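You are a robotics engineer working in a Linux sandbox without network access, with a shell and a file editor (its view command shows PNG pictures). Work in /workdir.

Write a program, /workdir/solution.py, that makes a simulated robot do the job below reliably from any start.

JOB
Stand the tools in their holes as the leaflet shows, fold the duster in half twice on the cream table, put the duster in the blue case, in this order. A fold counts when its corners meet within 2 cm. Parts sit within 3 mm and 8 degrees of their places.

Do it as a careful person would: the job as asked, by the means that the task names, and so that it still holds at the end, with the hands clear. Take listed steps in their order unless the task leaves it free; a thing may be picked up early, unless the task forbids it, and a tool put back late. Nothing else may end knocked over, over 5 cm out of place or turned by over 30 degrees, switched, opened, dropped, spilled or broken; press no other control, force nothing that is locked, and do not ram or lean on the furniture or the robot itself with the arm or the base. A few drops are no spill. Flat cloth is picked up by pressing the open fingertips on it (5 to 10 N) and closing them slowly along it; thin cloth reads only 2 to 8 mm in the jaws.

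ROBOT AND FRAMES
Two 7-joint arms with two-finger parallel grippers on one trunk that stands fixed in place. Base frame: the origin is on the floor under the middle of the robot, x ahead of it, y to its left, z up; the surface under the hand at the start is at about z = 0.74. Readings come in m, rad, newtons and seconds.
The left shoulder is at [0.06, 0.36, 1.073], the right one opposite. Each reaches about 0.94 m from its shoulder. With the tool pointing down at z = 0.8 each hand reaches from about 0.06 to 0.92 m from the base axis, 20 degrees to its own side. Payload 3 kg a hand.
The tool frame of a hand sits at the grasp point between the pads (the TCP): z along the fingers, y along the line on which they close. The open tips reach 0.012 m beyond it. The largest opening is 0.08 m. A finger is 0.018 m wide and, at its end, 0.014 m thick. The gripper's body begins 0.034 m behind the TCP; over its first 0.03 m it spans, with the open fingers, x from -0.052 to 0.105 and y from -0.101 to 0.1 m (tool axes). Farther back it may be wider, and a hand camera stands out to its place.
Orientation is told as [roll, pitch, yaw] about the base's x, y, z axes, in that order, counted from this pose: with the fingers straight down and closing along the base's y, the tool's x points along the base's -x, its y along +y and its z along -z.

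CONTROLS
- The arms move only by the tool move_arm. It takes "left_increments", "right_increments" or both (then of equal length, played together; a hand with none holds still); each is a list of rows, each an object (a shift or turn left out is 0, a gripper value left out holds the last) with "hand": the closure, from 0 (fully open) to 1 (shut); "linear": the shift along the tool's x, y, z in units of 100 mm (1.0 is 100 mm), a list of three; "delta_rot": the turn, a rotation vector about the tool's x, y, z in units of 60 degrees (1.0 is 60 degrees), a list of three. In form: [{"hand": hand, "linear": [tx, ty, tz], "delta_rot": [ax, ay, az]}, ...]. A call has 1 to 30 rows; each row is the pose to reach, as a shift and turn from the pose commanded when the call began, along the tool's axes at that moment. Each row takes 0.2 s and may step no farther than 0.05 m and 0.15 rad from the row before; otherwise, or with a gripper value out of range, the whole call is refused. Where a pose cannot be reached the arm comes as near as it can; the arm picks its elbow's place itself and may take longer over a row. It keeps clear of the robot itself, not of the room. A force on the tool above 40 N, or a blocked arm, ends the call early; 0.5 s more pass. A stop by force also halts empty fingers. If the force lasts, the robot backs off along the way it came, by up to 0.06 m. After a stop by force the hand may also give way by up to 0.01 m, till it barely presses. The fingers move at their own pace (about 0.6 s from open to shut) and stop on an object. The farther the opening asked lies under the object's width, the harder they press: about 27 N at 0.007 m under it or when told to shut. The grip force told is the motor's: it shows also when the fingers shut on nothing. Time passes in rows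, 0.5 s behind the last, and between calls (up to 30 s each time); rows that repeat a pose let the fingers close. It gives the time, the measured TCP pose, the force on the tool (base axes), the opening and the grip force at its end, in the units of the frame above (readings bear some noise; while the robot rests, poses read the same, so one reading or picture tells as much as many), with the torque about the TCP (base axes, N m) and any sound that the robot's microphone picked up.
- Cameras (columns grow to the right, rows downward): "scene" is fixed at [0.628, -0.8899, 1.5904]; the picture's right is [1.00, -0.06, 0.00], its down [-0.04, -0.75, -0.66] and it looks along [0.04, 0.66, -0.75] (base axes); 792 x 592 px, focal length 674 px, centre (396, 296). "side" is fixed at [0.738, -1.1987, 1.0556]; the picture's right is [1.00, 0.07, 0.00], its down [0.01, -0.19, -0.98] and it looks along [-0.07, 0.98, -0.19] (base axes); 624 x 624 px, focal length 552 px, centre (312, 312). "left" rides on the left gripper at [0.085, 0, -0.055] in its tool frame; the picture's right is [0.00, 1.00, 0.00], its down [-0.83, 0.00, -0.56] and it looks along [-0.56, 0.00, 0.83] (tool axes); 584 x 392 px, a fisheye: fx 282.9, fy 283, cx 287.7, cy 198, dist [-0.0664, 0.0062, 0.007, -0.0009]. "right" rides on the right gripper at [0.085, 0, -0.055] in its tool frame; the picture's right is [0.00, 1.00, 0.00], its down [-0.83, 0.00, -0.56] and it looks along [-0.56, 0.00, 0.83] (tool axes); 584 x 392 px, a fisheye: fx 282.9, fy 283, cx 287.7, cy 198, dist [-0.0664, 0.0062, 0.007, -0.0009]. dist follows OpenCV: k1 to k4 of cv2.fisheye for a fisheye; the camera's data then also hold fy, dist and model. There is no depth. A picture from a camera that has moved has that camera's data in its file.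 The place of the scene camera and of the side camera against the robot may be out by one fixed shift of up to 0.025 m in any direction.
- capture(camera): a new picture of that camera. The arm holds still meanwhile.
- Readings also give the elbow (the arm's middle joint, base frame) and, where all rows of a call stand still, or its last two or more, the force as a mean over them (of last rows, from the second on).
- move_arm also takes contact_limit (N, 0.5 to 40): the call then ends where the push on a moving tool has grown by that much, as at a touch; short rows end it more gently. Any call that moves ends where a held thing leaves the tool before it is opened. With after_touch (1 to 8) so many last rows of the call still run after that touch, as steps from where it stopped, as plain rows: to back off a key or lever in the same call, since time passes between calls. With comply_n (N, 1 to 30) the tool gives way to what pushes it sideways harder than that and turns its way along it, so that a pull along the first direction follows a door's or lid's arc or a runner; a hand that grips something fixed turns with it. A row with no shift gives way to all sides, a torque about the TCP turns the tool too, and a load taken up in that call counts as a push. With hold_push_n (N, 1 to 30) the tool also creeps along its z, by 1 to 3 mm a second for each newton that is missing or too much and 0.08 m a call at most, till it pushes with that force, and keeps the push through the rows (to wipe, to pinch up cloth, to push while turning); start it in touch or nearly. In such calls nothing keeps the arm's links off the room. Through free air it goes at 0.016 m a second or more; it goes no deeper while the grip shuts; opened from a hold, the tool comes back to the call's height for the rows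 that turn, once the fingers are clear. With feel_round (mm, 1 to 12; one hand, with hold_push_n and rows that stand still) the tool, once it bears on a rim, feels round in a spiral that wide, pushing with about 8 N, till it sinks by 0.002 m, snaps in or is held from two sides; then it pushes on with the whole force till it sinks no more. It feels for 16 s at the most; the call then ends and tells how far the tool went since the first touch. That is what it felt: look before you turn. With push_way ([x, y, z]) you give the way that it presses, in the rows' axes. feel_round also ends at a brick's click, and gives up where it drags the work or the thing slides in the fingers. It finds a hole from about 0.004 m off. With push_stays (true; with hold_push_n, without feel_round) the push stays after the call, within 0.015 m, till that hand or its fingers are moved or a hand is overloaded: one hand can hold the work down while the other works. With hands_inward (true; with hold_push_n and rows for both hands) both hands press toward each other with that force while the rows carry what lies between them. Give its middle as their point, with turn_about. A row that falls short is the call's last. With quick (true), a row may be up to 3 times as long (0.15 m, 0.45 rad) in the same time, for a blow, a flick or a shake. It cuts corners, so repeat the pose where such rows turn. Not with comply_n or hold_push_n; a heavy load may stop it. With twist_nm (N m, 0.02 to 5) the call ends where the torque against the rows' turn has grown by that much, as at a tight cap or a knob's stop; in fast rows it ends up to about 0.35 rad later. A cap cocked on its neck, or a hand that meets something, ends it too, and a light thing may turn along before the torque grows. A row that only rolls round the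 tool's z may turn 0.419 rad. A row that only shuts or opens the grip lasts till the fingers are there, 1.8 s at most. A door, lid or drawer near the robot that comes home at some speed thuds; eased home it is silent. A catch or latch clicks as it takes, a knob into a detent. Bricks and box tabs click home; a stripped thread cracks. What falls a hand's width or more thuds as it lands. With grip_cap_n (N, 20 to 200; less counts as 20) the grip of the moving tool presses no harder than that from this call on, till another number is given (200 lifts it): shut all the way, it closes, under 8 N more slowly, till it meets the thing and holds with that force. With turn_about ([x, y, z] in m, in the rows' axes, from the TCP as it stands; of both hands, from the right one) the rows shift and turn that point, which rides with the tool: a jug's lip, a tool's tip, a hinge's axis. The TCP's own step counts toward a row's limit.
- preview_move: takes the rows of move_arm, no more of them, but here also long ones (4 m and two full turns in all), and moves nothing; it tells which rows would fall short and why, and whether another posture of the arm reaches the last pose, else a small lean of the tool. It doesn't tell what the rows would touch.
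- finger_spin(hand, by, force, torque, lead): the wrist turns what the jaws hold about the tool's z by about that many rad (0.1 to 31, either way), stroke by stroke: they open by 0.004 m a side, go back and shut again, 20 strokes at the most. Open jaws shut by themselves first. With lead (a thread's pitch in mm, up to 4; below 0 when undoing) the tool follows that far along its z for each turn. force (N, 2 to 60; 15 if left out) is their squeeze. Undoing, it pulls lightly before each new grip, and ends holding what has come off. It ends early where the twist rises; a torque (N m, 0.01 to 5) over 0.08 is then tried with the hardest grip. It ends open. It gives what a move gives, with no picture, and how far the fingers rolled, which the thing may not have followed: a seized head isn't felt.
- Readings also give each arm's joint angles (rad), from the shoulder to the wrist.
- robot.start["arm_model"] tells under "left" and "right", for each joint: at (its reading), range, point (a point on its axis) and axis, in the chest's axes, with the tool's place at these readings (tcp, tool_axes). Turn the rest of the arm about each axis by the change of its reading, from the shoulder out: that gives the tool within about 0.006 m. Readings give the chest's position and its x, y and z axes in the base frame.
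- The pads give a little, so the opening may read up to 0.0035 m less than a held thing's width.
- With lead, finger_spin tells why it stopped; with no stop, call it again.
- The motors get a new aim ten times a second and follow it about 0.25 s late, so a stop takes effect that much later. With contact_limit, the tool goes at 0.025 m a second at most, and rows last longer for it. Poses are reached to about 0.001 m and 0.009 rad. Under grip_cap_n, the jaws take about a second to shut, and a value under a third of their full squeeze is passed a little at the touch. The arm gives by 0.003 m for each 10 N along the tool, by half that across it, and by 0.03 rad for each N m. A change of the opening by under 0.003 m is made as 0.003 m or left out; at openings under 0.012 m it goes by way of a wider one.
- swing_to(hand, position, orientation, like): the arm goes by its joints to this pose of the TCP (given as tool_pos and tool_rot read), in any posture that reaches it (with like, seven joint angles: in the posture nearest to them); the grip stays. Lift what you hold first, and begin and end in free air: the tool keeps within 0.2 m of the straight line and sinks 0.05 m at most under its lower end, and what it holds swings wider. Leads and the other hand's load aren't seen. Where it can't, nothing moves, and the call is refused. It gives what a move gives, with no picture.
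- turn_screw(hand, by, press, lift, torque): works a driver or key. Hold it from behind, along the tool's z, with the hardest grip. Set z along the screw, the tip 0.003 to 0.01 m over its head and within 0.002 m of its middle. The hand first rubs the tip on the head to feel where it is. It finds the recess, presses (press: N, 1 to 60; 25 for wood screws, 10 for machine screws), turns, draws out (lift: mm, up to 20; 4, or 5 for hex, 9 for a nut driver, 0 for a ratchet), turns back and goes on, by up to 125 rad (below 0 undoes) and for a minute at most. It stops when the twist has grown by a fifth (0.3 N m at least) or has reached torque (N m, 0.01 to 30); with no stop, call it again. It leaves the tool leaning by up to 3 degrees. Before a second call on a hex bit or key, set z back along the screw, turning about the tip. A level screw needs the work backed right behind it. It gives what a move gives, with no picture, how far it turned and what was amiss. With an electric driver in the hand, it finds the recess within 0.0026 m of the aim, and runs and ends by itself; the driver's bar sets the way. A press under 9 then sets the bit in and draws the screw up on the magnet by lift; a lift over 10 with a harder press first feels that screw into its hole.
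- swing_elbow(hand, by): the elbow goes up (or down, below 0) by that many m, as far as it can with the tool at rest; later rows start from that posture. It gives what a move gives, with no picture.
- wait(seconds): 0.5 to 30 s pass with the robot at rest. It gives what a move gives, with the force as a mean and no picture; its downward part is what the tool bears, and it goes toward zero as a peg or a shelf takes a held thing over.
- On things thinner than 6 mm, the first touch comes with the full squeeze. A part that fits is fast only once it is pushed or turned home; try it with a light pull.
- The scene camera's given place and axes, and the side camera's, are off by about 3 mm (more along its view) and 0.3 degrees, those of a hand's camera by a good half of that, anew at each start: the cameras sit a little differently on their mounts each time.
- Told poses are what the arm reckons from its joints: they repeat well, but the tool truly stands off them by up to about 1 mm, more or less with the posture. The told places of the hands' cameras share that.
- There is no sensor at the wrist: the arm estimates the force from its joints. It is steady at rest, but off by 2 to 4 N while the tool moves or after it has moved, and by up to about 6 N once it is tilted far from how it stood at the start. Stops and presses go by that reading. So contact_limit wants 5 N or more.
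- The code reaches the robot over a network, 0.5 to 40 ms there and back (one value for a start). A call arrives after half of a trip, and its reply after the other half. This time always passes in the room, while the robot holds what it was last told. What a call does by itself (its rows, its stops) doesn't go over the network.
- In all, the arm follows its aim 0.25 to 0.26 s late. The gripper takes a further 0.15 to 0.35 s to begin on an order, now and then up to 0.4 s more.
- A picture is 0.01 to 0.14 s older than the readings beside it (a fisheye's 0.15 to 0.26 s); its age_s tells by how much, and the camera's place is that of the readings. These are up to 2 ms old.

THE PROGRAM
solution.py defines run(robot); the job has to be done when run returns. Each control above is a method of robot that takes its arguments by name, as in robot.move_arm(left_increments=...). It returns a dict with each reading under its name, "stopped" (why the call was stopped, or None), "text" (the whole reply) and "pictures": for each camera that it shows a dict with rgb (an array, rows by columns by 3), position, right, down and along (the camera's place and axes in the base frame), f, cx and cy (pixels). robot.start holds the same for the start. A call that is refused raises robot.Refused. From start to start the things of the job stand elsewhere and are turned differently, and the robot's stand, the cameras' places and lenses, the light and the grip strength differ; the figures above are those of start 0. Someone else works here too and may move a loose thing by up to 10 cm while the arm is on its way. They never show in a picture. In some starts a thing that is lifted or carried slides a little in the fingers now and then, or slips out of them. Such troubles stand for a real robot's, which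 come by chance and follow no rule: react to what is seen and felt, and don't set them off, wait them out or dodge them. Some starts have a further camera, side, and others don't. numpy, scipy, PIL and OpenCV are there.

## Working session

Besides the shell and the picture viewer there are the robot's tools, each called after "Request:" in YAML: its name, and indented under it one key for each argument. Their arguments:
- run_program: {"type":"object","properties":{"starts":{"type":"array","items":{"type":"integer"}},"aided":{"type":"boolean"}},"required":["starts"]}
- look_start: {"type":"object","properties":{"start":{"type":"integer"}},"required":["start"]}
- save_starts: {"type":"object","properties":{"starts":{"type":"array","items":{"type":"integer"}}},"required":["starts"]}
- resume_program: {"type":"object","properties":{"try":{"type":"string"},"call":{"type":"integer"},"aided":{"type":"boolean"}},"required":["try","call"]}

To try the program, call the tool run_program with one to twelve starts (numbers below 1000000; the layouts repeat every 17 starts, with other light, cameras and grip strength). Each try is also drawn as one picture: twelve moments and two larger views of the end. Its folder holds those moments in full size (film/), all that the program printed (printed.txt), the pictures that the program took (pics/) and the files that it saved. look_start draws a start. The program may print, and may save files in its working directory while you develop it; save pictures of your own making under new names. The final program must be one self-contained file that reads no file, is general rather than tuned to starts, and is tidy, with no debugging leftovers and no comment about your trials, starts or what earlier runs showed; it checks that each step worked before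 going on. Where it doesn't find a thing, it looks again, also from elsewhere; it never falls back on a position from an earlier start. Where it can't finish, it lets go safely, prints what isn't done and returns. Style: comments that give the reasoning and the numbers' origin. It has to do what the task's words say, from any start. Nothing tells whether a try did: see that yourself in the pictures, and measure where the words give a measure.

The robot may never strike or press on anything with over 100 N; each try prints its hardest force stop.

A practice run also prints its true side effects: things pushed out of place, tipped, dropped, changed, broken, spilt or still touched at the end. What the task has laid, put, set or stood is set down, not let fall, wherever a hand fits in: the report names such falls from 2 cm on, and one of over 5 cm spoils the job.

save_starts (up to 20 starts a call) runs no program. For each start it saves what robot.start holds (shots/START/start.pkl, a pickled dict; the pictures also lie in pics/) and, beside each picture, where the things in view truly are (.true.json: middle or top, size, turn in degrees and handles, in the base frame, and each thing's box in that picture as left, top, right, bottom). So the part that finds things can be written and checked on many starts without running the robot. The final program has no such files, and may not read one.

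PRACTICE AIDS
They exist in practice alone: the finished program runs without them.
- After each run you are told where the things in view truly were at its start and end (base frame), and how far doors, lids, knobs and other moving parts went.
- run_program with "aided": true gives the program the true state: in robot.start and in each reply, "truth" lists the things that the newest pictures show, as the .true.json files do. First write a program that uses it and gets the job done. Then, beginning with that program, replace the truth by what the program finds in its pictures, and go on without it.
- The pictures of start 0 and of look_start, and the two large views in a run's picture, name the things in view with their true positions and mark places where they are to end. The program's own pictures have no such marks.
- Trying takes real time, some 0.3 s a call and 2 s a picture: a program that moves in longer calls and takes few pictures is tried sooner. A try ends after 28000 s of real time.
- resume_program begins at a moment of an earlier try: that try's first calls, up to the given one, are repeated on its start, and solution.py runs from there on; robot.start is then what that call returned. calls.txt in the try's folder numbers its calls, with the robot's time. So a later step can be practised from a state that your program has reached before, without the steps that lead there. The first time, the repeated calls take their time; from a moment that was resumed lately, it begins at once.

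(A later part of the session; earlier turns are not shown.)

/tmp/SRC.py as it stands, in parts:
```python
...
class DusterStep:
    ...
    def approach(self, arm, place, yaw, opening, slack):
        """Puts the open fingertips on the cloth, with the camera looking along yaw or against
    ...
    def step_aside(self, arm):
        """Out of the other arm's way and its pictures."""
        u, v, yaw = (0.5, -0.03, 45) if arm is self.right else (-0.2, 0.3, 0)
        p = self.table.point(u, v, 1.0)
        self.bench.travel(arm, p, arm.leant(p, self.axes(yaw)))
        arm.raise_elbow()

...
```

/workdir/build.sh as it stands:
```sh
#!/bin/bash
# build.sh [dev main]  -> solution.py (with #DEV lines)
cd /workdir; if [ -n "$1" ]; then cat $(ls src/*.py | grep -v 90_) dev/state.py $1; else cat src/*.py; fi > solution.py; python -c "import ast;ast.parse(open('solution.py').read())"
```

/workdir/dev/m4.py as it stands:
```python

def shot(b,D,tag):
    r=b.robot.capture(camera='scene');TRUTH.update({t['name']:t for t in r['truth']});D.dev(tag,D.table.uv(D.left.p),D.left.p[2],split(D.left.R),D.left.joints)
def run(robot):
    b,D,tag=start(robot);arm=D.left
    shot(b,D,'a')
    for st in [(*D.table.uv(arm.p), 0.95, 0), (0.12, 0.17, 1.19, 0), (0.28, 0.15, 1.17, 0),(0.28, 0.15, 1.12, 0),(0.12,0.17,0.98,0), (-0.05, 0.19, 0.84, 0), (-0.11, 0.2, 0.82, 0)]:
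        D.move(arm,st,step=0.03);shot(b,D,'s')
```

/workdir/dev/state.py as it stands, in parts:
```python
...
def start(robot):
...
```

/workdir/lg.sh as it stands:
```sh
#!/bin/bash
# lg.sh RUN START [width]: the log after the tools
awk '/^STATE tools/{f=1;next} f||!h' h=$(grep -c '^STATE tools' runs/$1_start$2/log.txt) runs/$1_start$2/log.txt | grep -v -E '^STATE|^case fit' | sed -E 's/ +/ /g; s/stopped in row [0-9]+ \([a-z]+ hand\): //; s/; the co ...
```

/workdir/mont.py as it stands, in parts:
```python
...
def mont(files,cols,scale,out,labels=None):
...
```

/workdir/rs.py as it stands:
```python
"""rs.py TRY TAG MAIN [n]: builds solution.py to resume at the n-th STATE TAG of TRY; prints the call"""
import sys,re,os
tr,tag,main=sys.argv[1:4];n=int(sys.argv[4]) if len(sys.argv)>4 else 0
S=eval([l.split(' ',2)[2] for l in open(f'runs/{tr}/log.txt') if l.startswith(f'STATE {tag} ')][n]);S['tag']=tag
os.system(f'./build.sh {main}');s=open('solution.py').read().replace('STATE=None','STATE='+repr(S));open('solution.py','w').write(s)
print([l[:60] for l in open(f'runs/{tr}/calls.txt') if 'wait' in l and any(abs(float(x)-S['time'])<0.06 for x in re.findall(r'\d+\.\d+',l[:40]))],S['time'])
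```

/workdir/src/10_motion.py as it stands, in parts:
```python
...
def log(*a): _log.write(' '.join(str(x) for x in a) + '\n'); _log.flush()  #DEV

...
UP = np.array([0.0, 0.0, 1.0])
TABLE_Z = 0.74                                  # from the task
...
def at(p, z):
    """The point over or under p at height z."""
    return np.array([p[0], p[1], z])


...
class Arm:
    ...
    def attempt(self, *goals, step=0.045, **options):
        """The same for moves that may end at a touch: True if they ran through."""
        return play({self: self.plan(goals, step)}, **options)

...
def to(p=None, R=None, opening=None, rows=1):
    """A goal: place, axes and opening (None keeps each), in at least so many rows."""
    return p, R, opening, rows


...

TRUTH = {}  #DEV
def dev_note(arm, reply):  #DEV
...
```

View /workdir/start0/pics/000_scene.png

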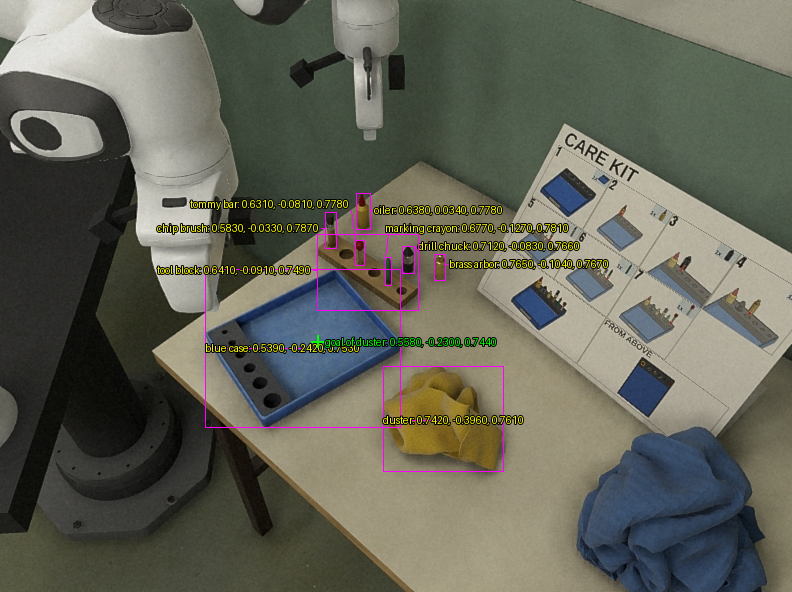

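```bash
cd /workdir; sed -i 's/^TRUTH = {}  #DEV/TRUTH = {}  #DEV/' src/10_motion.py; echo "dev_note.n = 0  #DEV" >> src/10_motion.py; python rs.py 028_start51 room dev/m4.py; ./lg.sh 028 51 170 | head -40; sed -n 275,290p runs/028_start51/calls.txt | cut -c1-120
```

```text
['201 378.4 s wait\n'] 378.4
[308 p34] look area 0.18 [[360, 280, 1], [451, 253, 1], [483, 158, 49], [346, 191, 10]] w 0.0799 0.0799 elb 1.38 1.28
[318 p34] grab [0.386 0.194] 0.7615 [[360, 280, 1], [451, 253, 1], [483, 158, 49], [346, 191, 10]] w 0.0799 0.0073 elb 1.38 1.20
slide plan (0.0, -0.1175, 0, 0, 55, 55)
wall 0.004 [1.6 0. 1.9]
slid 0.0096 [-6.9 4.3 8. ] [-0.003 0.002 -0.0001]
case [ 0.693 -0.4269 0. ] 332 0.7430365085601807
case at [0.4141 0.1428] 18.645195973689056 expected [0.455 0.15 ] 364 s
slide plan (-0.0935, -0.03, 0, 0, 5, 5)
wall 0.004 [-2. -2.2 1.4]
slid 0.004 [-2.8 1.9 0.8] [-0.0003 0.001 -0.0001]
case at [0.4539 0.1532] 1.559518466639588 expected [0.455 0.15 ] 377 s
[382 p39] look area 0.11 [[73, 459, 1], [136, 538, 1], [201, 430, 1], [116, 440, 23]] w 0.0799 0.0198 elb 1.38 1.29
[392 p39] grab [0.162 0.45 ] 0.7614 [[73, 459, 1], [136, 538, 1], [201, 430, 1], [116, 440, 23]] w 0.0799 0.0086 elb 1.38 1.12
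[409 p40] look area 0.10 [[87, 394, 1], [158, 441, 1], [185, 423, 1], [84, 430, 20]] w 0.0799 0.0799 elb 1.38 1.37
[430 p40] pinch left [0.1309 0.3919] yaw 95 touch 0.7606 [[87, 394, 1], [158, 441, 1], [185, 423, 1], [84, 430, 20]] w 0.0069 0.0799 elb 1.17 1.35
[447 p41] look area 0.07 [[-120, 234, -87], [-61, 187, -56], [-95, 140, -62], [-68, 231, 2]] w 0.0040 0.0799 elb 1.35 1.36
kite [-0.014 0.208] 0.12374408014621373
[456 p42] look area 0.09 [[-22, 264, -79], [-17, 171, -46], [-16, 140, -61], [6, 235, 13]] w 0.0799 0.0799 elb 1.40 1.38
[469 p42] pinch right [0.05 0.2041] yaw -5 touch 0.7568 [[-22, 264, -79], [-17, 171, -46], [-16, 140, -61], [6, 235, 13]] w 0.0799 0.0040 elb 1.40 1.31
[485 p43] look area 0.29 [[94, 295, 23], [122, 348, 25], [153, 340, 39], [105, 418, 1]] w 0.0799 0.0799 elb 1.40 1.38
[501 p43] pinch left [0.0896 0.3195] yaw -74 touch 0.7717 [[94, 295, 23], [122, 348, 25], [153, 340, 39], [105, 418, 1]] w 0.0023 0.0799 elb 1.22 1.35
[518 p44] look area 0.35 [[-89, 200, 87], [76, 172, 18], [206, 229, 1], [64, 145, 1]] w 0.0023 0.0799 elb 1.35 1.36
kite [0.2024 0.2288] 0.3236771360987212
[526 p45] look area 0.22 [[-25, 197, -193], [65, 162, 22], [206, 229, 1], [64, 146, 1]] w 0.0799 0.0799 elb 1.40 1.38
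[536] ! right p [ 0.5965 -0.2087 0.7532] off [-0.0004 0.0009 -0.0002] ang 0.4 q [-0.096 0.651 0.326 2.126 -0.478 0.436 1.489] F [-0.5 -0.8 0.7] the force on the tool pass
[538 p45] pinch right [0.1901 0.2301] yaw -5 touch 0.7534 [[-25, 197, -193], [65, 162, 22], [206, 229, 1], [64, 146, 1]] w 0.0799 0.0026 elb 1.40 1.28
[555 p46] look area 0.32 [[58, 75, 5], [144, 262, 1], [112, 459, 1], [123, 186, 1]] w 0.0799 0.0799 elb 1.40 1.38
[568] ! left p [ 0.4174 -0.2215 0.7521] off [ 0.0001 -0.0004 -0.0002] ang 0.1 q [ 0.801 0.895 0.244 1.604 -0.304 0.679 -1.297] F [-0.6 0.3 0.9] the force on the tool pass
[571 p46] pinch left [0.0716 0.0952] yaw -98 touch 0.7523 [[58, 75, 5], [144, 262, 1], [112, 459, 1], [123, 186, 1]] w 0.0076 0.0799 elb 1.21 1.35
[588 p47] look area 0.31 [[-86, 200, 80], [17, 254, 5], [136, 74, 7], [46, 221, 1]] w 0.0036 0.0799 elb 1.35 1.37
kite [0.1307 0.069 ] 0.2852570596754261
[597 p48] look area 0.10 [[-22, 145, -259], [-18, 260, -35], [136, 71, 4], [14, 243, 1]] w 0.0795 0.0799 elb 1.40 1.38
[607] ! right p [ 0.434 -0.263 0.7538] off [-0.0008 -0.001 0.001 ] ang 0.5 q [-0.045 0.386 0.162 2.672 -0.607 0.106 1.773] F [-0.5 0.6 0.9] the force on the tool passed i
[608] ! right p [ 0.4352 -0.2622 0.753 ] off [ 0.0012 0.0008 -0.0008] ang 0.2 q [-0.042 0.389 0.161 2.669 -0.609 0.105 1.775] F [-0.2 0.8 -1.2] the force on the tool pass
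[608 p48] pinch right [0.1125 0.0793] yaw -16 touch 0.7528 [[-22, 145, -259], [-18, 260, -35], [136, 71, 4], [14, 243, 1]] w 0.0795 0.0620 elb 1.40 1.33
SETBACK no corner of the duster was found
[617 p49] look area 0.09 [[-23, 144, -259], [-18, 260, -35], [136, 71, 4], [14, 243, 1]] w 0.0795 0.0799 elb 1.40 1.31
[628 p49] grab [0.034 0.108] 0.7609 [[-23, 144, -259], [-18, 260, -35], [136, 71, 4], [14, 243, 1]] w 0.0795 0.0040 elb 1.40 1.34
[644 p50] look area 0.17 [[141, 201, 6], [139, 325, 19], [157, 386, 24], [136, 360, 20]] w 0.0795 0.0799 elb 1.40 1.38
[658] ! left p [ 0.5591 -0.1786 0.7519] off [ 0. 0.0004 -0.0001] ang 0.5 q [ 0.822 1.025 0.002 1.314 -0.002 0.803 -1.346] F [-0.9 1.2 3.5] the force on the tool passed it
275 555.4 s wait
276 555.4 s capture
277 558.0 s move_arm
278 559.3 s swing_elbow
279 563.0 s move_arm
280 564.0 s move_arm
281 566.8 s move_arm
282 568.5 s move_arm
283 571.4 s move_arm
284 577.4 s move_arm
285 578.9 s wait
286 585.0 s move_arm
287 587.2 s move_arm
288 588.2 s wait
289 588.2 s capture
290 589.6 s move_arm
```

Request:
resume_program:
  try: "028_start51"
  call: 283
  aided: true

```text
start 51: the program ran to its end; ended at 586 s after 15 calls; force stops 0; side effects: wiper is still touched; picture: runs/030_start51/film.png
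truly, at the start (base frame, m): blue case middle [0.539, -0.242, 0.753], turned 122.0 degrees; oiler middle [0.638, 0.034, 0.778], turned -115.0 degrees; drill chuck middle [0.712, -0.083, 0.766], turned 164.0 degrees; brass arbor middle [0.765, -0.104, 0.767], turned 131.0 degrees; chip brush middle [0.583, -0.033, 0.787], turned -45.0 degrees; marking crayon middle [0.677, -0.127, 0.781], turned -45.0 degrees; tommy bar middle [0.631, -0.081, 0.778], turned -45.0 degrees; duster middle [0.742, -0.396, 0.761], its own corners [[0.752, -0.294, 0.741], [0.797, -0.377, 0.741], [0.753, -0.467, 0.789], [0.679, -0.347, 0.75]], 22% lying open; cream table top [0.993, -0.47, 0.74], turned -45.0 degrees; blue case inside top [0.558, -0.23, 0.744], turned 122.0 degrees; tool block middle [0.641, -0.091, 0.749], turned -45.0 degrees
truly, at the end (base frame, m): blue case middle [0.729, -0.448, 0.753], turned -43.0 degrees; oiler middle [0.738, -0.329, 0.784], turned 31.0 degrees; drill chuck middle [0.765, -0.354, 0.772], turned 128.0 degrees; brass arbor middle [0.789, -0.377, 0.773], turned -91.0 degrees; chip brush middle [0.811, -0.398, 0.787], turned 71.0 degrees; marking crayon middle [0.831, -0.416, 0.781], turned 51.0 degrees; tommy bar middle [0.85, -0.434, 0.778], turned 39.0 degrees; duster middle [0.398, -0.104, 0.762], its own corners [[0.378, -0.033, 0.824], [0.496, -0.066, 0.744], [0.428, -0.298, 0.741], [0.495, -0.11, 0.741]], 37% lying open; cream table top [0.993, -0.47, 0.74], turned -45.0 degrees; blue case inside top [0.714, -0.465, 0.744], turned -43.0 degrees; tool block middle [0.638, -0.094, 0.749], turned -44.0 degrees; blue work t-shirt middle [1.004, -0.569, 0.784], its own corners (two of the hem, then the upper outer ends) [[0.944, -0.64, 0.743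], [0.999, -0.549, 0.742], [1.034, -0.714, 0.752], [0.914, -0.575, 0.741]], the middle of its top edge [1.103, -0.515, 0.745], 12% lying open
```

```bash
cd /workdir; cut -c1-260 runs/030_start51/log.txt; ls runs/030_start51/pics; cat mont.py; python - <<'E'
import cv2,glob
from mont import mont
fs=sorted(glob.glob('runs/030_start51/pics/*scene*.png'))
mont([cv2.imread(f)[0:480,60:620] for f in fs],4,0.75,'v/a.png',[f[-14:] for f in fs])
E
```

```text
[571 p0] a [0.0727 0.095 ] 0.7521 (array([ 0., -0.,  0.]), -142.83837832611422) [ 0.803  0.897  0.244  1.6   -0.305  0.681 -1.295] [[64, 70, 9], [144, 262, 1], [113, 459, 1], [123, 186, 1]] w 0.0076 0.0799 elb 1.21 1.35
[574 p0] s [0.0721 0.0954] 0.9472 (array([-0.1621, -0.0002,  0.    ]), -44.92000572989196) [ 1.019  0.532 -0.002  1.642  0.002  0.967  0.236] [[94, 97, 211], [105, 88, 17], [16, 332, 1], [82, 99, 6]] w 0.0036 0.0799 elb 1.30 1.35
[577 p0] s [0.1206 0.171 ] 1.1897 (array([-0.5641, -0.5703,  0.    ]), -44.6907080202042) [ 0.904  0.614 -0.005  0.88   0.002  1.634  0.119] [[141, 172, 454], [139, 245, 257], [11, 202, 116], [143, 223, 245]] w 0.0036 0.0799 elb 1.28 1.35
[579 p0] s [0.2792 0.1492] 1.1703 (array([-32.0935, -25.271 ,   0.    ]), -45.051464286206716) [ 0.929  0.801 -0.045  0.892  0.044  0.737  0.101] [[293, 151, 447], [323, 225, 226], [196, 100, 73], [322, 199, 206]] w 0.0036 0.0799 elb 1.23 1.35
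[581 p0] s [0.2809 0.1493] 1.1202 (array([-29.2762, -23.0062,   0.    ]), -44.712476110948664) [ 0.927  0.845 -0.042  0.913  0.042  0.735  0.108] [[296, 151, 396], [305, 150, 164], [210, 88, 24], [295, 195, 150]] w 0.0036 0.0799 elb 1.22 1.35
[583 p0] s [0.1196 0.1701] 0.9798 (array([-0.243 , -0.0814,  0.    ]), -44.92012032175656) [ 0.927  0.606 -0.031  1.433  0.021  1.1    0.108] [[141, 171, 244], [104, 234, 39], [194, 94, 1], [66, 214, 25]] w 0.0036 0.0799 elb 1.29 1.35
[585 p0] s [-0.0501  0.19  ] 0.8406 (array([ 0.1211,  0.2838, -0.    ]), -44.91960465866664) [ 0.955  0.375 -0.051  2.234  0.038  0.538  0.091] [[-28, 191, 104], [38, 244, 1], [169, 68, 3], [73, 215, 1]] w 0.0036 0.0799 elb 1.34 1.35
[586 p0] s [-0.1107  0.1997] 0.8203 (array([ 0.1219, -0.2834,  0.    ]), -44.91960465866664) [ 0.955  0.302 -0.051  2.447  0.026  0.393  0.098] [[-89, 201, 84], [18, 261, 4], [133, 48, 1], [48, 229, 1]] w 0.0036 0.0799 elb 1.35 1.35
331_scene.json
331_scene.png
333_scene.json
333_scene.png
335_scene.json
335_scene.png
337_scene.json
337_scene.png
339_scene.json
339_scene.png
341_scene.json
341_scene.png
343_scene.json
343_scene.png
345_scene.json
345_scene.png
import sys,cv2,numpy as np
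def mont(files,cols,scale,out,labels=None):
    ims=[cv2.imread(f) if isinstance(f,str) else f for f in files]
    ims=[cv2.resize(i,None,fx=scale,fy=scale,interpolation=cv2.INTER_AREA if scale<1 else cv2.INTER_CUBIC) for i in ims]
    h=max(i.shape[0] for i in ims);w=max(i.shape[1] for i in ims)
    rows=(len(ims)+cols-1)//cols
    M=np.zeros((rows*h,cols*w,3),np.uint8)
    for k,i in enumerate(ims):
        if labels: cv2.putText(i,str(labels[k]),(4,18),0,0.6,(0,255,255),2)
        M[k//cols*h:k//cols*h+i.shape[0],k%cols*w:k%cols*w+i.shape[1]]=i
    cv2.imwrite(out,M)
if __name__=='__main__':
    import os
    mont(sys.argv[4:],int(sys.argv[2]),float(sys.argv[3]),sys.argv[1],[os.path.basename(f)[:-4] for f in sys.argv[4:]])
```

View /workdir/v/a.png

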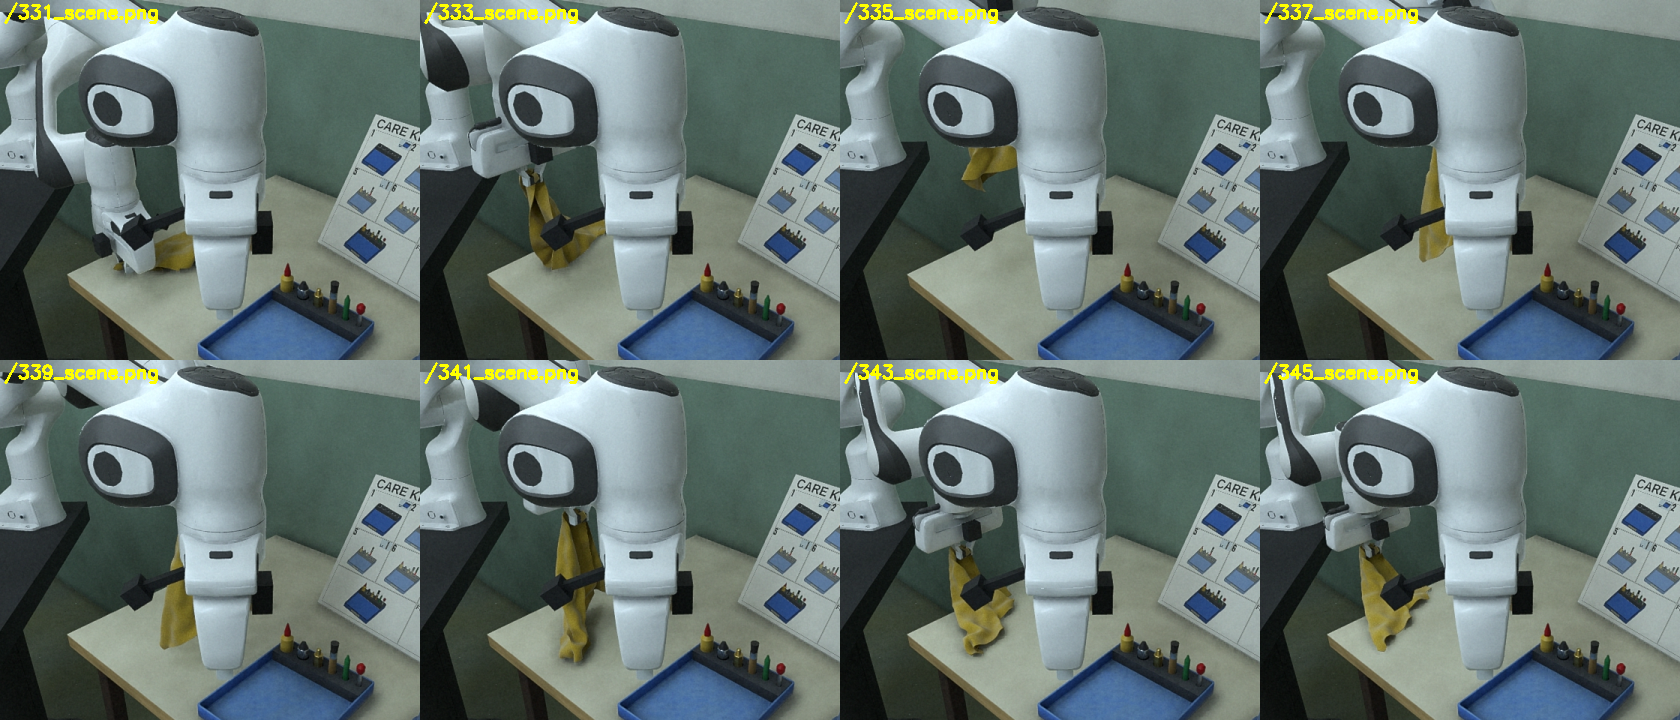

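```bash
cd /workdir; grep -h -A1 '! ' runs/028_start*/log.txt | grep -E 'force on|pinch' | sed -E 's/ +/ /g; s/q \[[^]]*\]//; s/\[\[.*\]\]//' | cut -c1-260 | head -40; grep -h pinch runs/028_start*/log.txt | wc -l; cat runs/028_start51/printed.txt | head; sed -n 1,93p dev/base0.py | grep -n -A12 'def pinch'
```

```text
[102] ! right p [ 0.3442 -0.2348 0.7792] off [ 0.0008 0.0003 -0.0133] ang 0.1  F [-0.9 -0.5 -0.8] stopped in row 10 (right hand): the force on the tool passed its limit at 40 N (the readings are from after the stop); the commanded pose is now the measured on
feel foot 0.7522 [-0.9 -0.5 -0.8] 0.0196 [0.0008 0.0002] stopped in row 10 (right hand): the force on the tool passed its limit at 40 N (the readings are from after the stop); the commanded pose is now the measured one
[416] ! left p [ 0.5545 -0.0334 0.7703] off [0.0004 0.0005 0. ] ang 0.1  F [-0.3 0.6 2.5] stopped in row 13 (left hand): the force on the tool passed its limit at 40 N (the readings are from after the stop); the commanded pose is now the measured one
[417 p49] pinch left [0.1382 0.375 ] yaw 94 touch 0.7703  w 0.0024 0.0796 elb 1.25 1.39
[472] ! right p [ 0.3335 -0.1863 0.7519] off [0.0003 0.0003 0.0004] ang 0.3  F [-0.1 0.3 1. ] stopped in row 6 (right hand): the force on the tool passed its limit at 40 N (the readings are from after the stop); the commanded pose is now the measured one
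[473] ! right p [ 0.3334 -0.1861 0.7516] off [-0.0001 0.0002 -0.0003] ang 0.1  F [-1. 1.4 0.4] stopped in row 1 (right hand): the force on the tool passed its limit at 40 N (the readings are from after the stop); the commanded pose is now the measured one
[473 p51] pinch right [0.0884 0.1105] yaw 78 touch 0.7515  w 0.0024 0.0021 elb 1.34 1.35
[538] ! left p [ 0.4185 -0.0597 0.7529] off [-0.0008 0.0014 0.0006] ang 0.4  F [-3.9 2.7 -1.3] stopped in row 12 (left hand): the force on the tool passed its limit at 40 N (the readings are from after the stop); the commanded pose is now the measured one
[540 p54] pinch left [0.0613 0.2599] yaw 84 touch 0.7523  w 0.0019 0.0800 elb 1.28 1.39
[595] ! right p [ 0.3387 -0.1789 0.7518] off [-0.0002 -0.0001 -0.0001] ang 0.0  F [-1.9 1.2 0.3] stopped in row 4 (right hand): the force on the tool passed its limit at 40 N (the readings are from after the stop); the commanded pose is now the measured one
[596] ! right p [ 0.3394 -0.1792 0.7518] off [ 0.0007 -0.0003 0. ] ang 0.2  F [-0.3 0.3 3.2] stopped in row 1 (right hand): the force on the tool passed its limit at 40 N (the readings are from after the stop); the commanded pose is now the measured one
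[596 p56] pinch right [0.0869 0.1199] yaw 81 touch 0.7519  w 0.0019 0.0318 elb 1.34 1.35
[377] ! left p [0.5568 0.0556 0.7526] off [ 0. -0.0003 0.0002] ang 0.1  F [ 0.8 -2.9 0.3] stopped in row 6 (left hand): the force on the tool passed its limit at 40 N (the readings are from after the stop); the commanded pose is now the measured one
[378] ! left p [0.5576 0.0556 0.7527] off [0.0008 0. 0.0001] ang 0.3  F [ 0.4 -1.9 0.6] stopped in row 1 (left hand): the force on the tool passed its limit at 40 N (the readings are from after the stop); the commanded pose is now the measured one
[378 p37] pinch left [0.1249 0.288 ] yaw 95 touch 0.7524  w 0.0188 0.0798 elb 1.27 1.38
[117] ! right p [ 0.6423 -0.0526 0.7781] off [0. 0. 0.] ang 0.2  F [ 0.6 -0.9 0. ] stopped in row 1 (right hand): the force on the tool passed its limit at 40 N (the readings are from after the stop); the commanded pose is now the measured one
[536] ! right p [ 0.5965 -0.2087 0.7532] off [-0.0004 0.0009 -0.0002] ang 0.4  F [-0.5 -0.8 0.7] stopped in row 5 (right hand): the force on the tool passed its limit at 40 N (the readings are from after the stop); the commanded pose is now the measured one
[538 p45] pinch right [0.1901 0.2301] yaw -5 touch 0.7534  w 0.0799 0.0026 elb 1.40 1.28
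[568] ! left p [ 0.4174 -0.2215 0.7521] off [ 0.0001 -0.0004 -0.0002] ang 0.1  F [-0.6 0.3 0.9] stopped in row 5 (left hand): the force on the tool passed its limit at 40 N (the readings are from after the stop); the commanded pose is now the measured one
[571 p46] pinch left [0.0716 0.0952] yaw -98 touch 0.7523  w 0.0076 0.0799 elb 1.21 1.35
[607] ! right p [ 0.434 -0.263 0.7538] off [-0.0008 -0.001 0.001 ] ang 0.5  F [-0.5 0.6 0.9] stopped in row 5 (right hand): the force on the tool passed its limit at 40 N (the readings are from after the stop); the commanded pose is now the measured one
[608] ! right p [ 0.4352 -0.2622 0.753 ] off [ 0.0012 0.0008 -0.0008] ang 0.2  F [-0.2 0.8 -1.2] stopped in row 1 (right hand): the force on the tool passed its limit at 40 N (the readings are from after the stop); the commanded pose is now the measured one
[608 p48] pinch right [0.1125 0.0793] yaw -16 touch 0.7528  w 0.0795 0.0620 elb 1.40 1.33
[658] ! left p [ 0.5591 -0.1786 0.7519] off [ 0. 0.0004 -0.0001] ang 0.5  F [-0.9 1.2 3.5] stopped in row 15 (left hand): the force on the tool passed its limit at 40 N (the readings are from after the stop); the commanded pose is now the measured one
[660 p50] pinch left [0.1417 0.2253] yaw -79 touch 0.7520  w 0.0026 0.0799 elb 1.17 1.35
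[694] ! right p [ 0.5218 -0.2499 0.7531] off [ 0.0003 -0.0001 0. ] ang 0.2  F [ 0.2 -0.8 -0.8] stopped in row 4 (right hand): the force on the tool passed its limit at 40 N (the readings are from after the stop); the commanded pose is now the measured one
[696 p52] pinch right [0.166 0.1485] yaw 2 touch 0.7531  w 0.0799 0.0026 elb 1.39 1.31
[726] ! left p [ 0.412 -0.1888 0.7522] off [ 0.0008 -0.0011 0.0001] ang 0.1  F [-0.9 0.4 0.9] stopped in row 5 (left hand): the force on the tool passed its limit at 40 N (the readings are from after the stop); the commanded pose is now the measured one
[729 p53] pinch left [0.0439 0.1153] yaw -99 touch 0.7521  w 0.0036 0.0799 elb 1.23 1.35
[766] ! right p [ 0.5384 -0.2271 0.753 ] off [-0.0011 0.0003 -0.0002] ang 0.3  F [ 0.2 -0.6 2.2] stopped in row 12 (right hand): the force on the tool passed its limit at 40 N (the readings are from after the stop); the commanded pose is now the measured on
[768 p55] pinch right [0.1622 0.1766] yaw 11 touch 0.7532  w 0.0795 0.0026 elb 1.39 1.30
[798] ! left p [ 0.4393 -0.2423 0.7521] off [-0.0015 -0.0006 -0.0002] ang 0.5  F [-0.2 0.7 2.5] stopped in row 9 (left hand): the force on the tool passed its limit at 40 N (the readings are from after the stop); the commanded pose is now the measured one
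[800] ! left p [ 0.4397 -0.2431 0.7522] off [ 0.0004 -0.0008 0.0001] ang 0.2  F [0.3 0.6 0.9] stopped in row 1 (left hand): the force on the tool passed its limit at 40 N (the readings are from after the stop); the commanded pose is now the measured one
[800 p56] pinch left [0.1023 0.0967] yaw -60 touch 0.7523  w 0.0036 0.0799 elb 1.18 1.35
[836] ! right p [ 0.5316 -0.2878 0.7529] off [-0.0004 -0.0011 0.0001] ang 0.3  F [-1. -0.7 0.8] stopped in row 8 (right hand): the force on the tool passed its limit at 40 N (the readings are from after the stop); the commanded pose is now the measured one
[838] ! right p [ 0.5328 -0.2869 0.7531] off [0.0012 0.0009 0.0002] ang 0.0  F [-0.3 -1.5 0.1] stopped in row 1 (right hand): the force on the tool passed its limit at 40 N (the readings are from after the stop); the commanded pose is now the measured one
[838 p58] pinch right [0.1989 0.1292] yaw -15 touch 0.7528  w 0.0795 0.0023 elb 1.40 1.31
25
71:def pinch(A,xy,close,op=0.03,push=7,R=None):
72-    h=1-op/0.08
73-    if R is None:
74-        R=ori(yaw_for(close))
75-        if stretch(P(xy,0.755),R,A.side)>0.708:
76-            d=np.array(xy)-SH[A.side][:2];R=lean(P(xy,0.755),ori(np.degrees(np.arctan2(d[1],d[0]))),A.side,0.708)
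77-    A.path([(P(A.cp,max(A.cp[2],0.81)),None),(P(xy,0.81),R,h),(P(xy,0.768),None,h)])
78-    A.go(P(xy,0.745),contact_limit=6);z=A.p[2];w0=A.w
79-    n=int(np.ceil((op-0.013)/0.0032));way=(A.cR.T@[0,0,-1.]).tolist()
80-    A.path([(None,None,h,2)]+[(None,None,1-x/0.08) for x in np.linspace(op,0.013,n+1)[1:]]+[(None,None,1-0.013/0.08,1),(None,None,1,3)],hold_push_n=push,push_way=way)
81-    if A.last['stopped']: A.path([(None,None,1,3)],hold_push_n=push,push_way=way)
82-    print('pinch',np.round(xy,3),'z',z,A.p[2],'w',w0,A.w,'F',A.F)
83-    return A.w
```

```bash
cd /workdir
cat > dev/m5.py <<'E'

def run(robot):
    b,D,tag=start(robot)
    for arm,place in ((D.right,(0.22,0.04)),(D.left,(0.04,0.04))):
      for push,rate in ((0,0.004),(0,0.008),(2,0.004),(4,0.004),(0,0.004),(-1,0.004),(7,0.002)):
        p,R=D.approach(arm,place,0,0.06,0)
        arm.attempt(to(at(p, TABLE_Z + 0.005), R, rows=12), contact_limit=6);z=arm.p[2];F=arm.force
        press={'hold_push_n': push, 'push_way': (arm.R.T @ -UP).tolist()} if push>0 else {}
        closing = [to(opening=w) for w in np.arange(0.06-rate, 0.011, -rate)]
        ok=arm.attempt(to(arm.p+0.0005*(push<0)*UP,rows=2),*closing,to(opening=0.0, rows=3),**press)
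        log('TEST',arm.side,push,rate,ok,'z %.4f %.4f'%(z,arm.p[2]),F,arm.force,arm.width)
        arm.attempt(to(at(arm.p,0.78)))
      D.step_aside(arm)
E
python rs.py 028_start45 spread dev/m5.py; ./lg.sh 028 45 170 | head -20
```

```text
['238 470.1 s wait\n'] 470.1
[297 p34] look area 0.21 [[318, 314, 15], [415, 304, 1], [447, 214, 1], [314, 256, 16]] w 0.0801 0.0795 elb 1.38 1.30
[305 p34] grab [0.368 0.258] 0.7624 [[318, 314, 15], [415, 304, 1], [447, 214, 1], [314, 256, 16]] w 0.0801 0.0073 elb 1.38 1.21
slide plan (-0.0935, -0.03, 0, 0, 21, 21)
wall 0.0039 [ 0.3 3.7 -1.9]
slid 0.0039 [-4. 6.7 4.4] [-0.0019 0.0008 0.0003]
case at [0.4535 0.149 ] 0.6917744868610498 expected [0.455 0.15 ] 334 s
[338 p36] look area 0.15 [[122, 507, 14], [127, 515, 1], [145, 386, 11], [90, 449, 9]] w 0.0801 0.0199 elb 1.38 1.25
[349 p36] grab [0.17 0.428] 0.7617 [[122, 507, 14], [127, 515, 1], [145, 386, 11], [90, 449, 9]] w 0.0801 0.0081 elb 1.38 1.15
[365 p37] look area 0.24 [[124, 266, 19], [120, 338, 19], [132, 376, 1], [44, 437, 2]] w 0.0801 0.0798 elb 1.38 1.35
[377] ! left p [0.5568 0.0556 0.7526] off [ 0. -0.0003 0.0002] ang 0.1 q [ 0.323 0.672 0.206 2.04 -0.295 0.459 1.625] F [ 0.8 -2.9 0.3] the force on the tool passed its l
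[378] ! left p [0.5576 0.0556 0.7527] off [0.0008 0. 0.0001] ang 0.3 q [ 0.323 0.674 0.206 2.042 -0.295 0.452 1.625] F [ 0.4 -1.9 0.6] the force on the tool passed its li
[378 p37] pinch left [0.1249 0.288 ] yaw 95 touch 0.7524 [[124, 266, 19], [120, 338, 19], [132, 376, 1], [44, 437, 2]] w 0.0188 0.0798 elb 1.27 1.38
[395 p38] look area 0.49 [[-124, 201, 90], [91, 126, 1], [274, 220, 1], [109, 156, 1]] w 0.0017 0.0798 elb 1.39 1.35
kite [0.27 0.221] 0.3885809136294167
[411 p38] pinch right [0.206 0.274] yaw 13 touch 0.7535 [[-124, 201, 90], [91, 126, 1], [274, 220, 1], [109, 156, 1]] w 0.0017 0.0028 elb 1.39 1.24
[428 p39] look area 0.55 [[-75, 307, 52], [81, 116, 2], [326, 281, 1], [149, 187, 1]] w 0.0017 0.0798 elb 1.34 1.36
[445 p39] pinch right [0.0855 0.1339] yaw 83 touch 0.7535 [[-75, 307, 52], [81, 116, 2], [326, 281, 1], [149, 187, 1]] w 0.0017 0.0020 elb 1.34 1.31
[452 p39] hung [ 0.0313 -0.0357] [ 0.2909 -0.0365] [[-75, 307, 52], [81, 116, 2], [326, 281, 1], [149, 187, 1]] w 0.0017 0.0020 elb 1.36 1.37
[469 p40] look area 0.98 [[35, 377, 14], [320, 399, 11], [342, 107, 5], [48, 91, 1]] w 0.0798 0.0798 elb 1.35 1.35
[472 p41] look area 1.02 [[35, 377, 14], [320, 399, 11], [342, 107, 5], [48, 91, 1]] w 0.0798 0.0798 elb 1.35 1.25
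```

Request:
resume_program:
  try: "028_start45"
  call: 238
  aided: true

```text
start 45: the program ran to its end; ended at 619 s after 74 calls; force stops 10, the hardest at 40 N; side effects: none; picture: runs/031_start45/film.png
truly, at the start (base frame, m): blue case middle [0.486, -0.056, 0.753], turned -49.0 degrees; oiler middle [0.595, 0.219, 0.778], turned -130.0 degrees; drill chuck middle [0.619, 0.073, 0.772], turned -45.0 degrees; brass arbor middle [0.686, 0.084, 0.767], turned 135.0 degrees; chip brush middle [0.547, 0.144, 0.787], turned -45.0 degrees; marking crayon middle [0.641, 0.05, 0.781], turned -45.0 degrees; tommy bar middle [0.596, 0.095, 0.778], turned -45.0 degrees; duster middle [0.717, -0.157, 0.763], its own corners [[0.711, -0.062, 0.755], [0.773, -0.138, 0.741], [0.732, -0.224, 0.741], [0.668, -0.1, 0.756]], 21% lying open; cream table top [0.958, -0.293, 0.74], turned -45.0 degrees; blue case inside top [0.468, -0.071, 0.744], turned -49.0 degrees; tool block middle [0.605, 0.086, 0.749], turned -45.0 degrees
truly, at the end (base frame, m): blue case middle [0.69, -0.275, 0.753], turned -44.0 degrees; oiler middle [0.701, -0.155, 0.784], turned -145.0 degrees; drill chuck middle [0.727, -0.181, 0.772], turned 77.0 degrees; brass arbor middle [0.751, -0.204, 0.773], turned -67.0 degrees; chip brush middle [0.773, -0.225, 0.787], turned -19.0 degrees; marking crayon middle [0.792, -0.244, 0.781], turned 19.0 degrees; tommy bar middle [0.811, -0.262, 0.778], turned 80.0 degrees; duster middle [0.569, -0.018, 0.746], its own corners [[0.556, 0.183, 0.754], [0.773, -0.003, 0.751], [0.582, -0.226, 0.745], [0.363, -0.029, 0.741]], 97% lying open; cream table top [0.958, -0.293, 0.74], turned -45.0 degrees; blue case inside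 top [0.674, -0.291, 0.744], turned -44.0 degrees; tool block middle [0.605, 0.086, 0.749], turned -45.0 degrees; blue work t-shirt middle [0.969, -0.392, 0.784], its own corners (two of the hem, then the upper outer ends) [[0.909, -0.463, 0.743], [0.963, -0.373, 0.742], [0.999, -0.537, 0.752], [0.879, -0.398, 0.741]], the middle of its top edge [1.068, -0.338, 0.745], 12% lying open
```

```bash
cd /workdir; grep -E 'TEST|SETB' runs/031_start45/log.txt
```

```text
TEST right 0 0.004 True z 0.7522 0.7522 [-0.2  1.8 -1.6] [ 0.9  3.8 -2.6] 0.0
TEST right 0 0.008 True z 0.7523 0.7522 [1.5 2.5 0.6] [0.9 3.2 0.4] 0.0
TEST right 2 0.004 True z 0.7521 0.7520 [0.6 3.2 0.7] [-0.1  1.4  0.7] 0.0
TEST right 4 0.004 False z 0.7520 0.7520 [-1.1  2.8 -0.1] [ 1.1  2.6 -0.2] 0.056
TEST right 0 0.004 True z 0.7520 0.7520 [-0.8  1.1  2.1] [-0.4  1.5  0.9] 0.0
TEST right -1 0.004 True z 0.7518 0.7519 [0.5 3.3 2.3] [1.3 3.  0.3] 0.0
TEST right 7 0.002 False z 0.7522 0.7521 [0.2 1.8 1.6] [-0.4  1.4  0.8] 0.0518
TEST left 0 0.004 True z 0.7525 0.7524 [ 0.8 -1.1  1.9] [ 0.6 -1.   1.2] 0.0
TEST left 0 0.008 True z 0.7521 0.7521 [ 3.  -1.9  1.6] [ 3.  -2.3  0.9] 0.0
TEST left 2 0.004 True z 0.7524 0.7524 [ 1.4 -1.2  1.9] [ 1.4 -1.3  1.9] 0.0
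TEST left 4 0.004 False z 0.7524 0.7523 [ 3.1 -1.1 -2. ] [ 2.2 -0.4 -1.1] 0.0482
TEST left 0 0.004 True z 0.7524 0.7525 [ 1.1 -1.2  0.8] [ 1.  -1.3  0.6] 0.0
TEST left -1 0.004 True z 0.7523 0.7525 [ 1.5 -2.2  1. ] [ 1.  -2.2  0.3] 0.0
TEST left 7 0.002 False z 0.7523 0.7524 [ 1.1 -0.9  0.9] [ 1.4 -2.6  1.2] 0.0538
```

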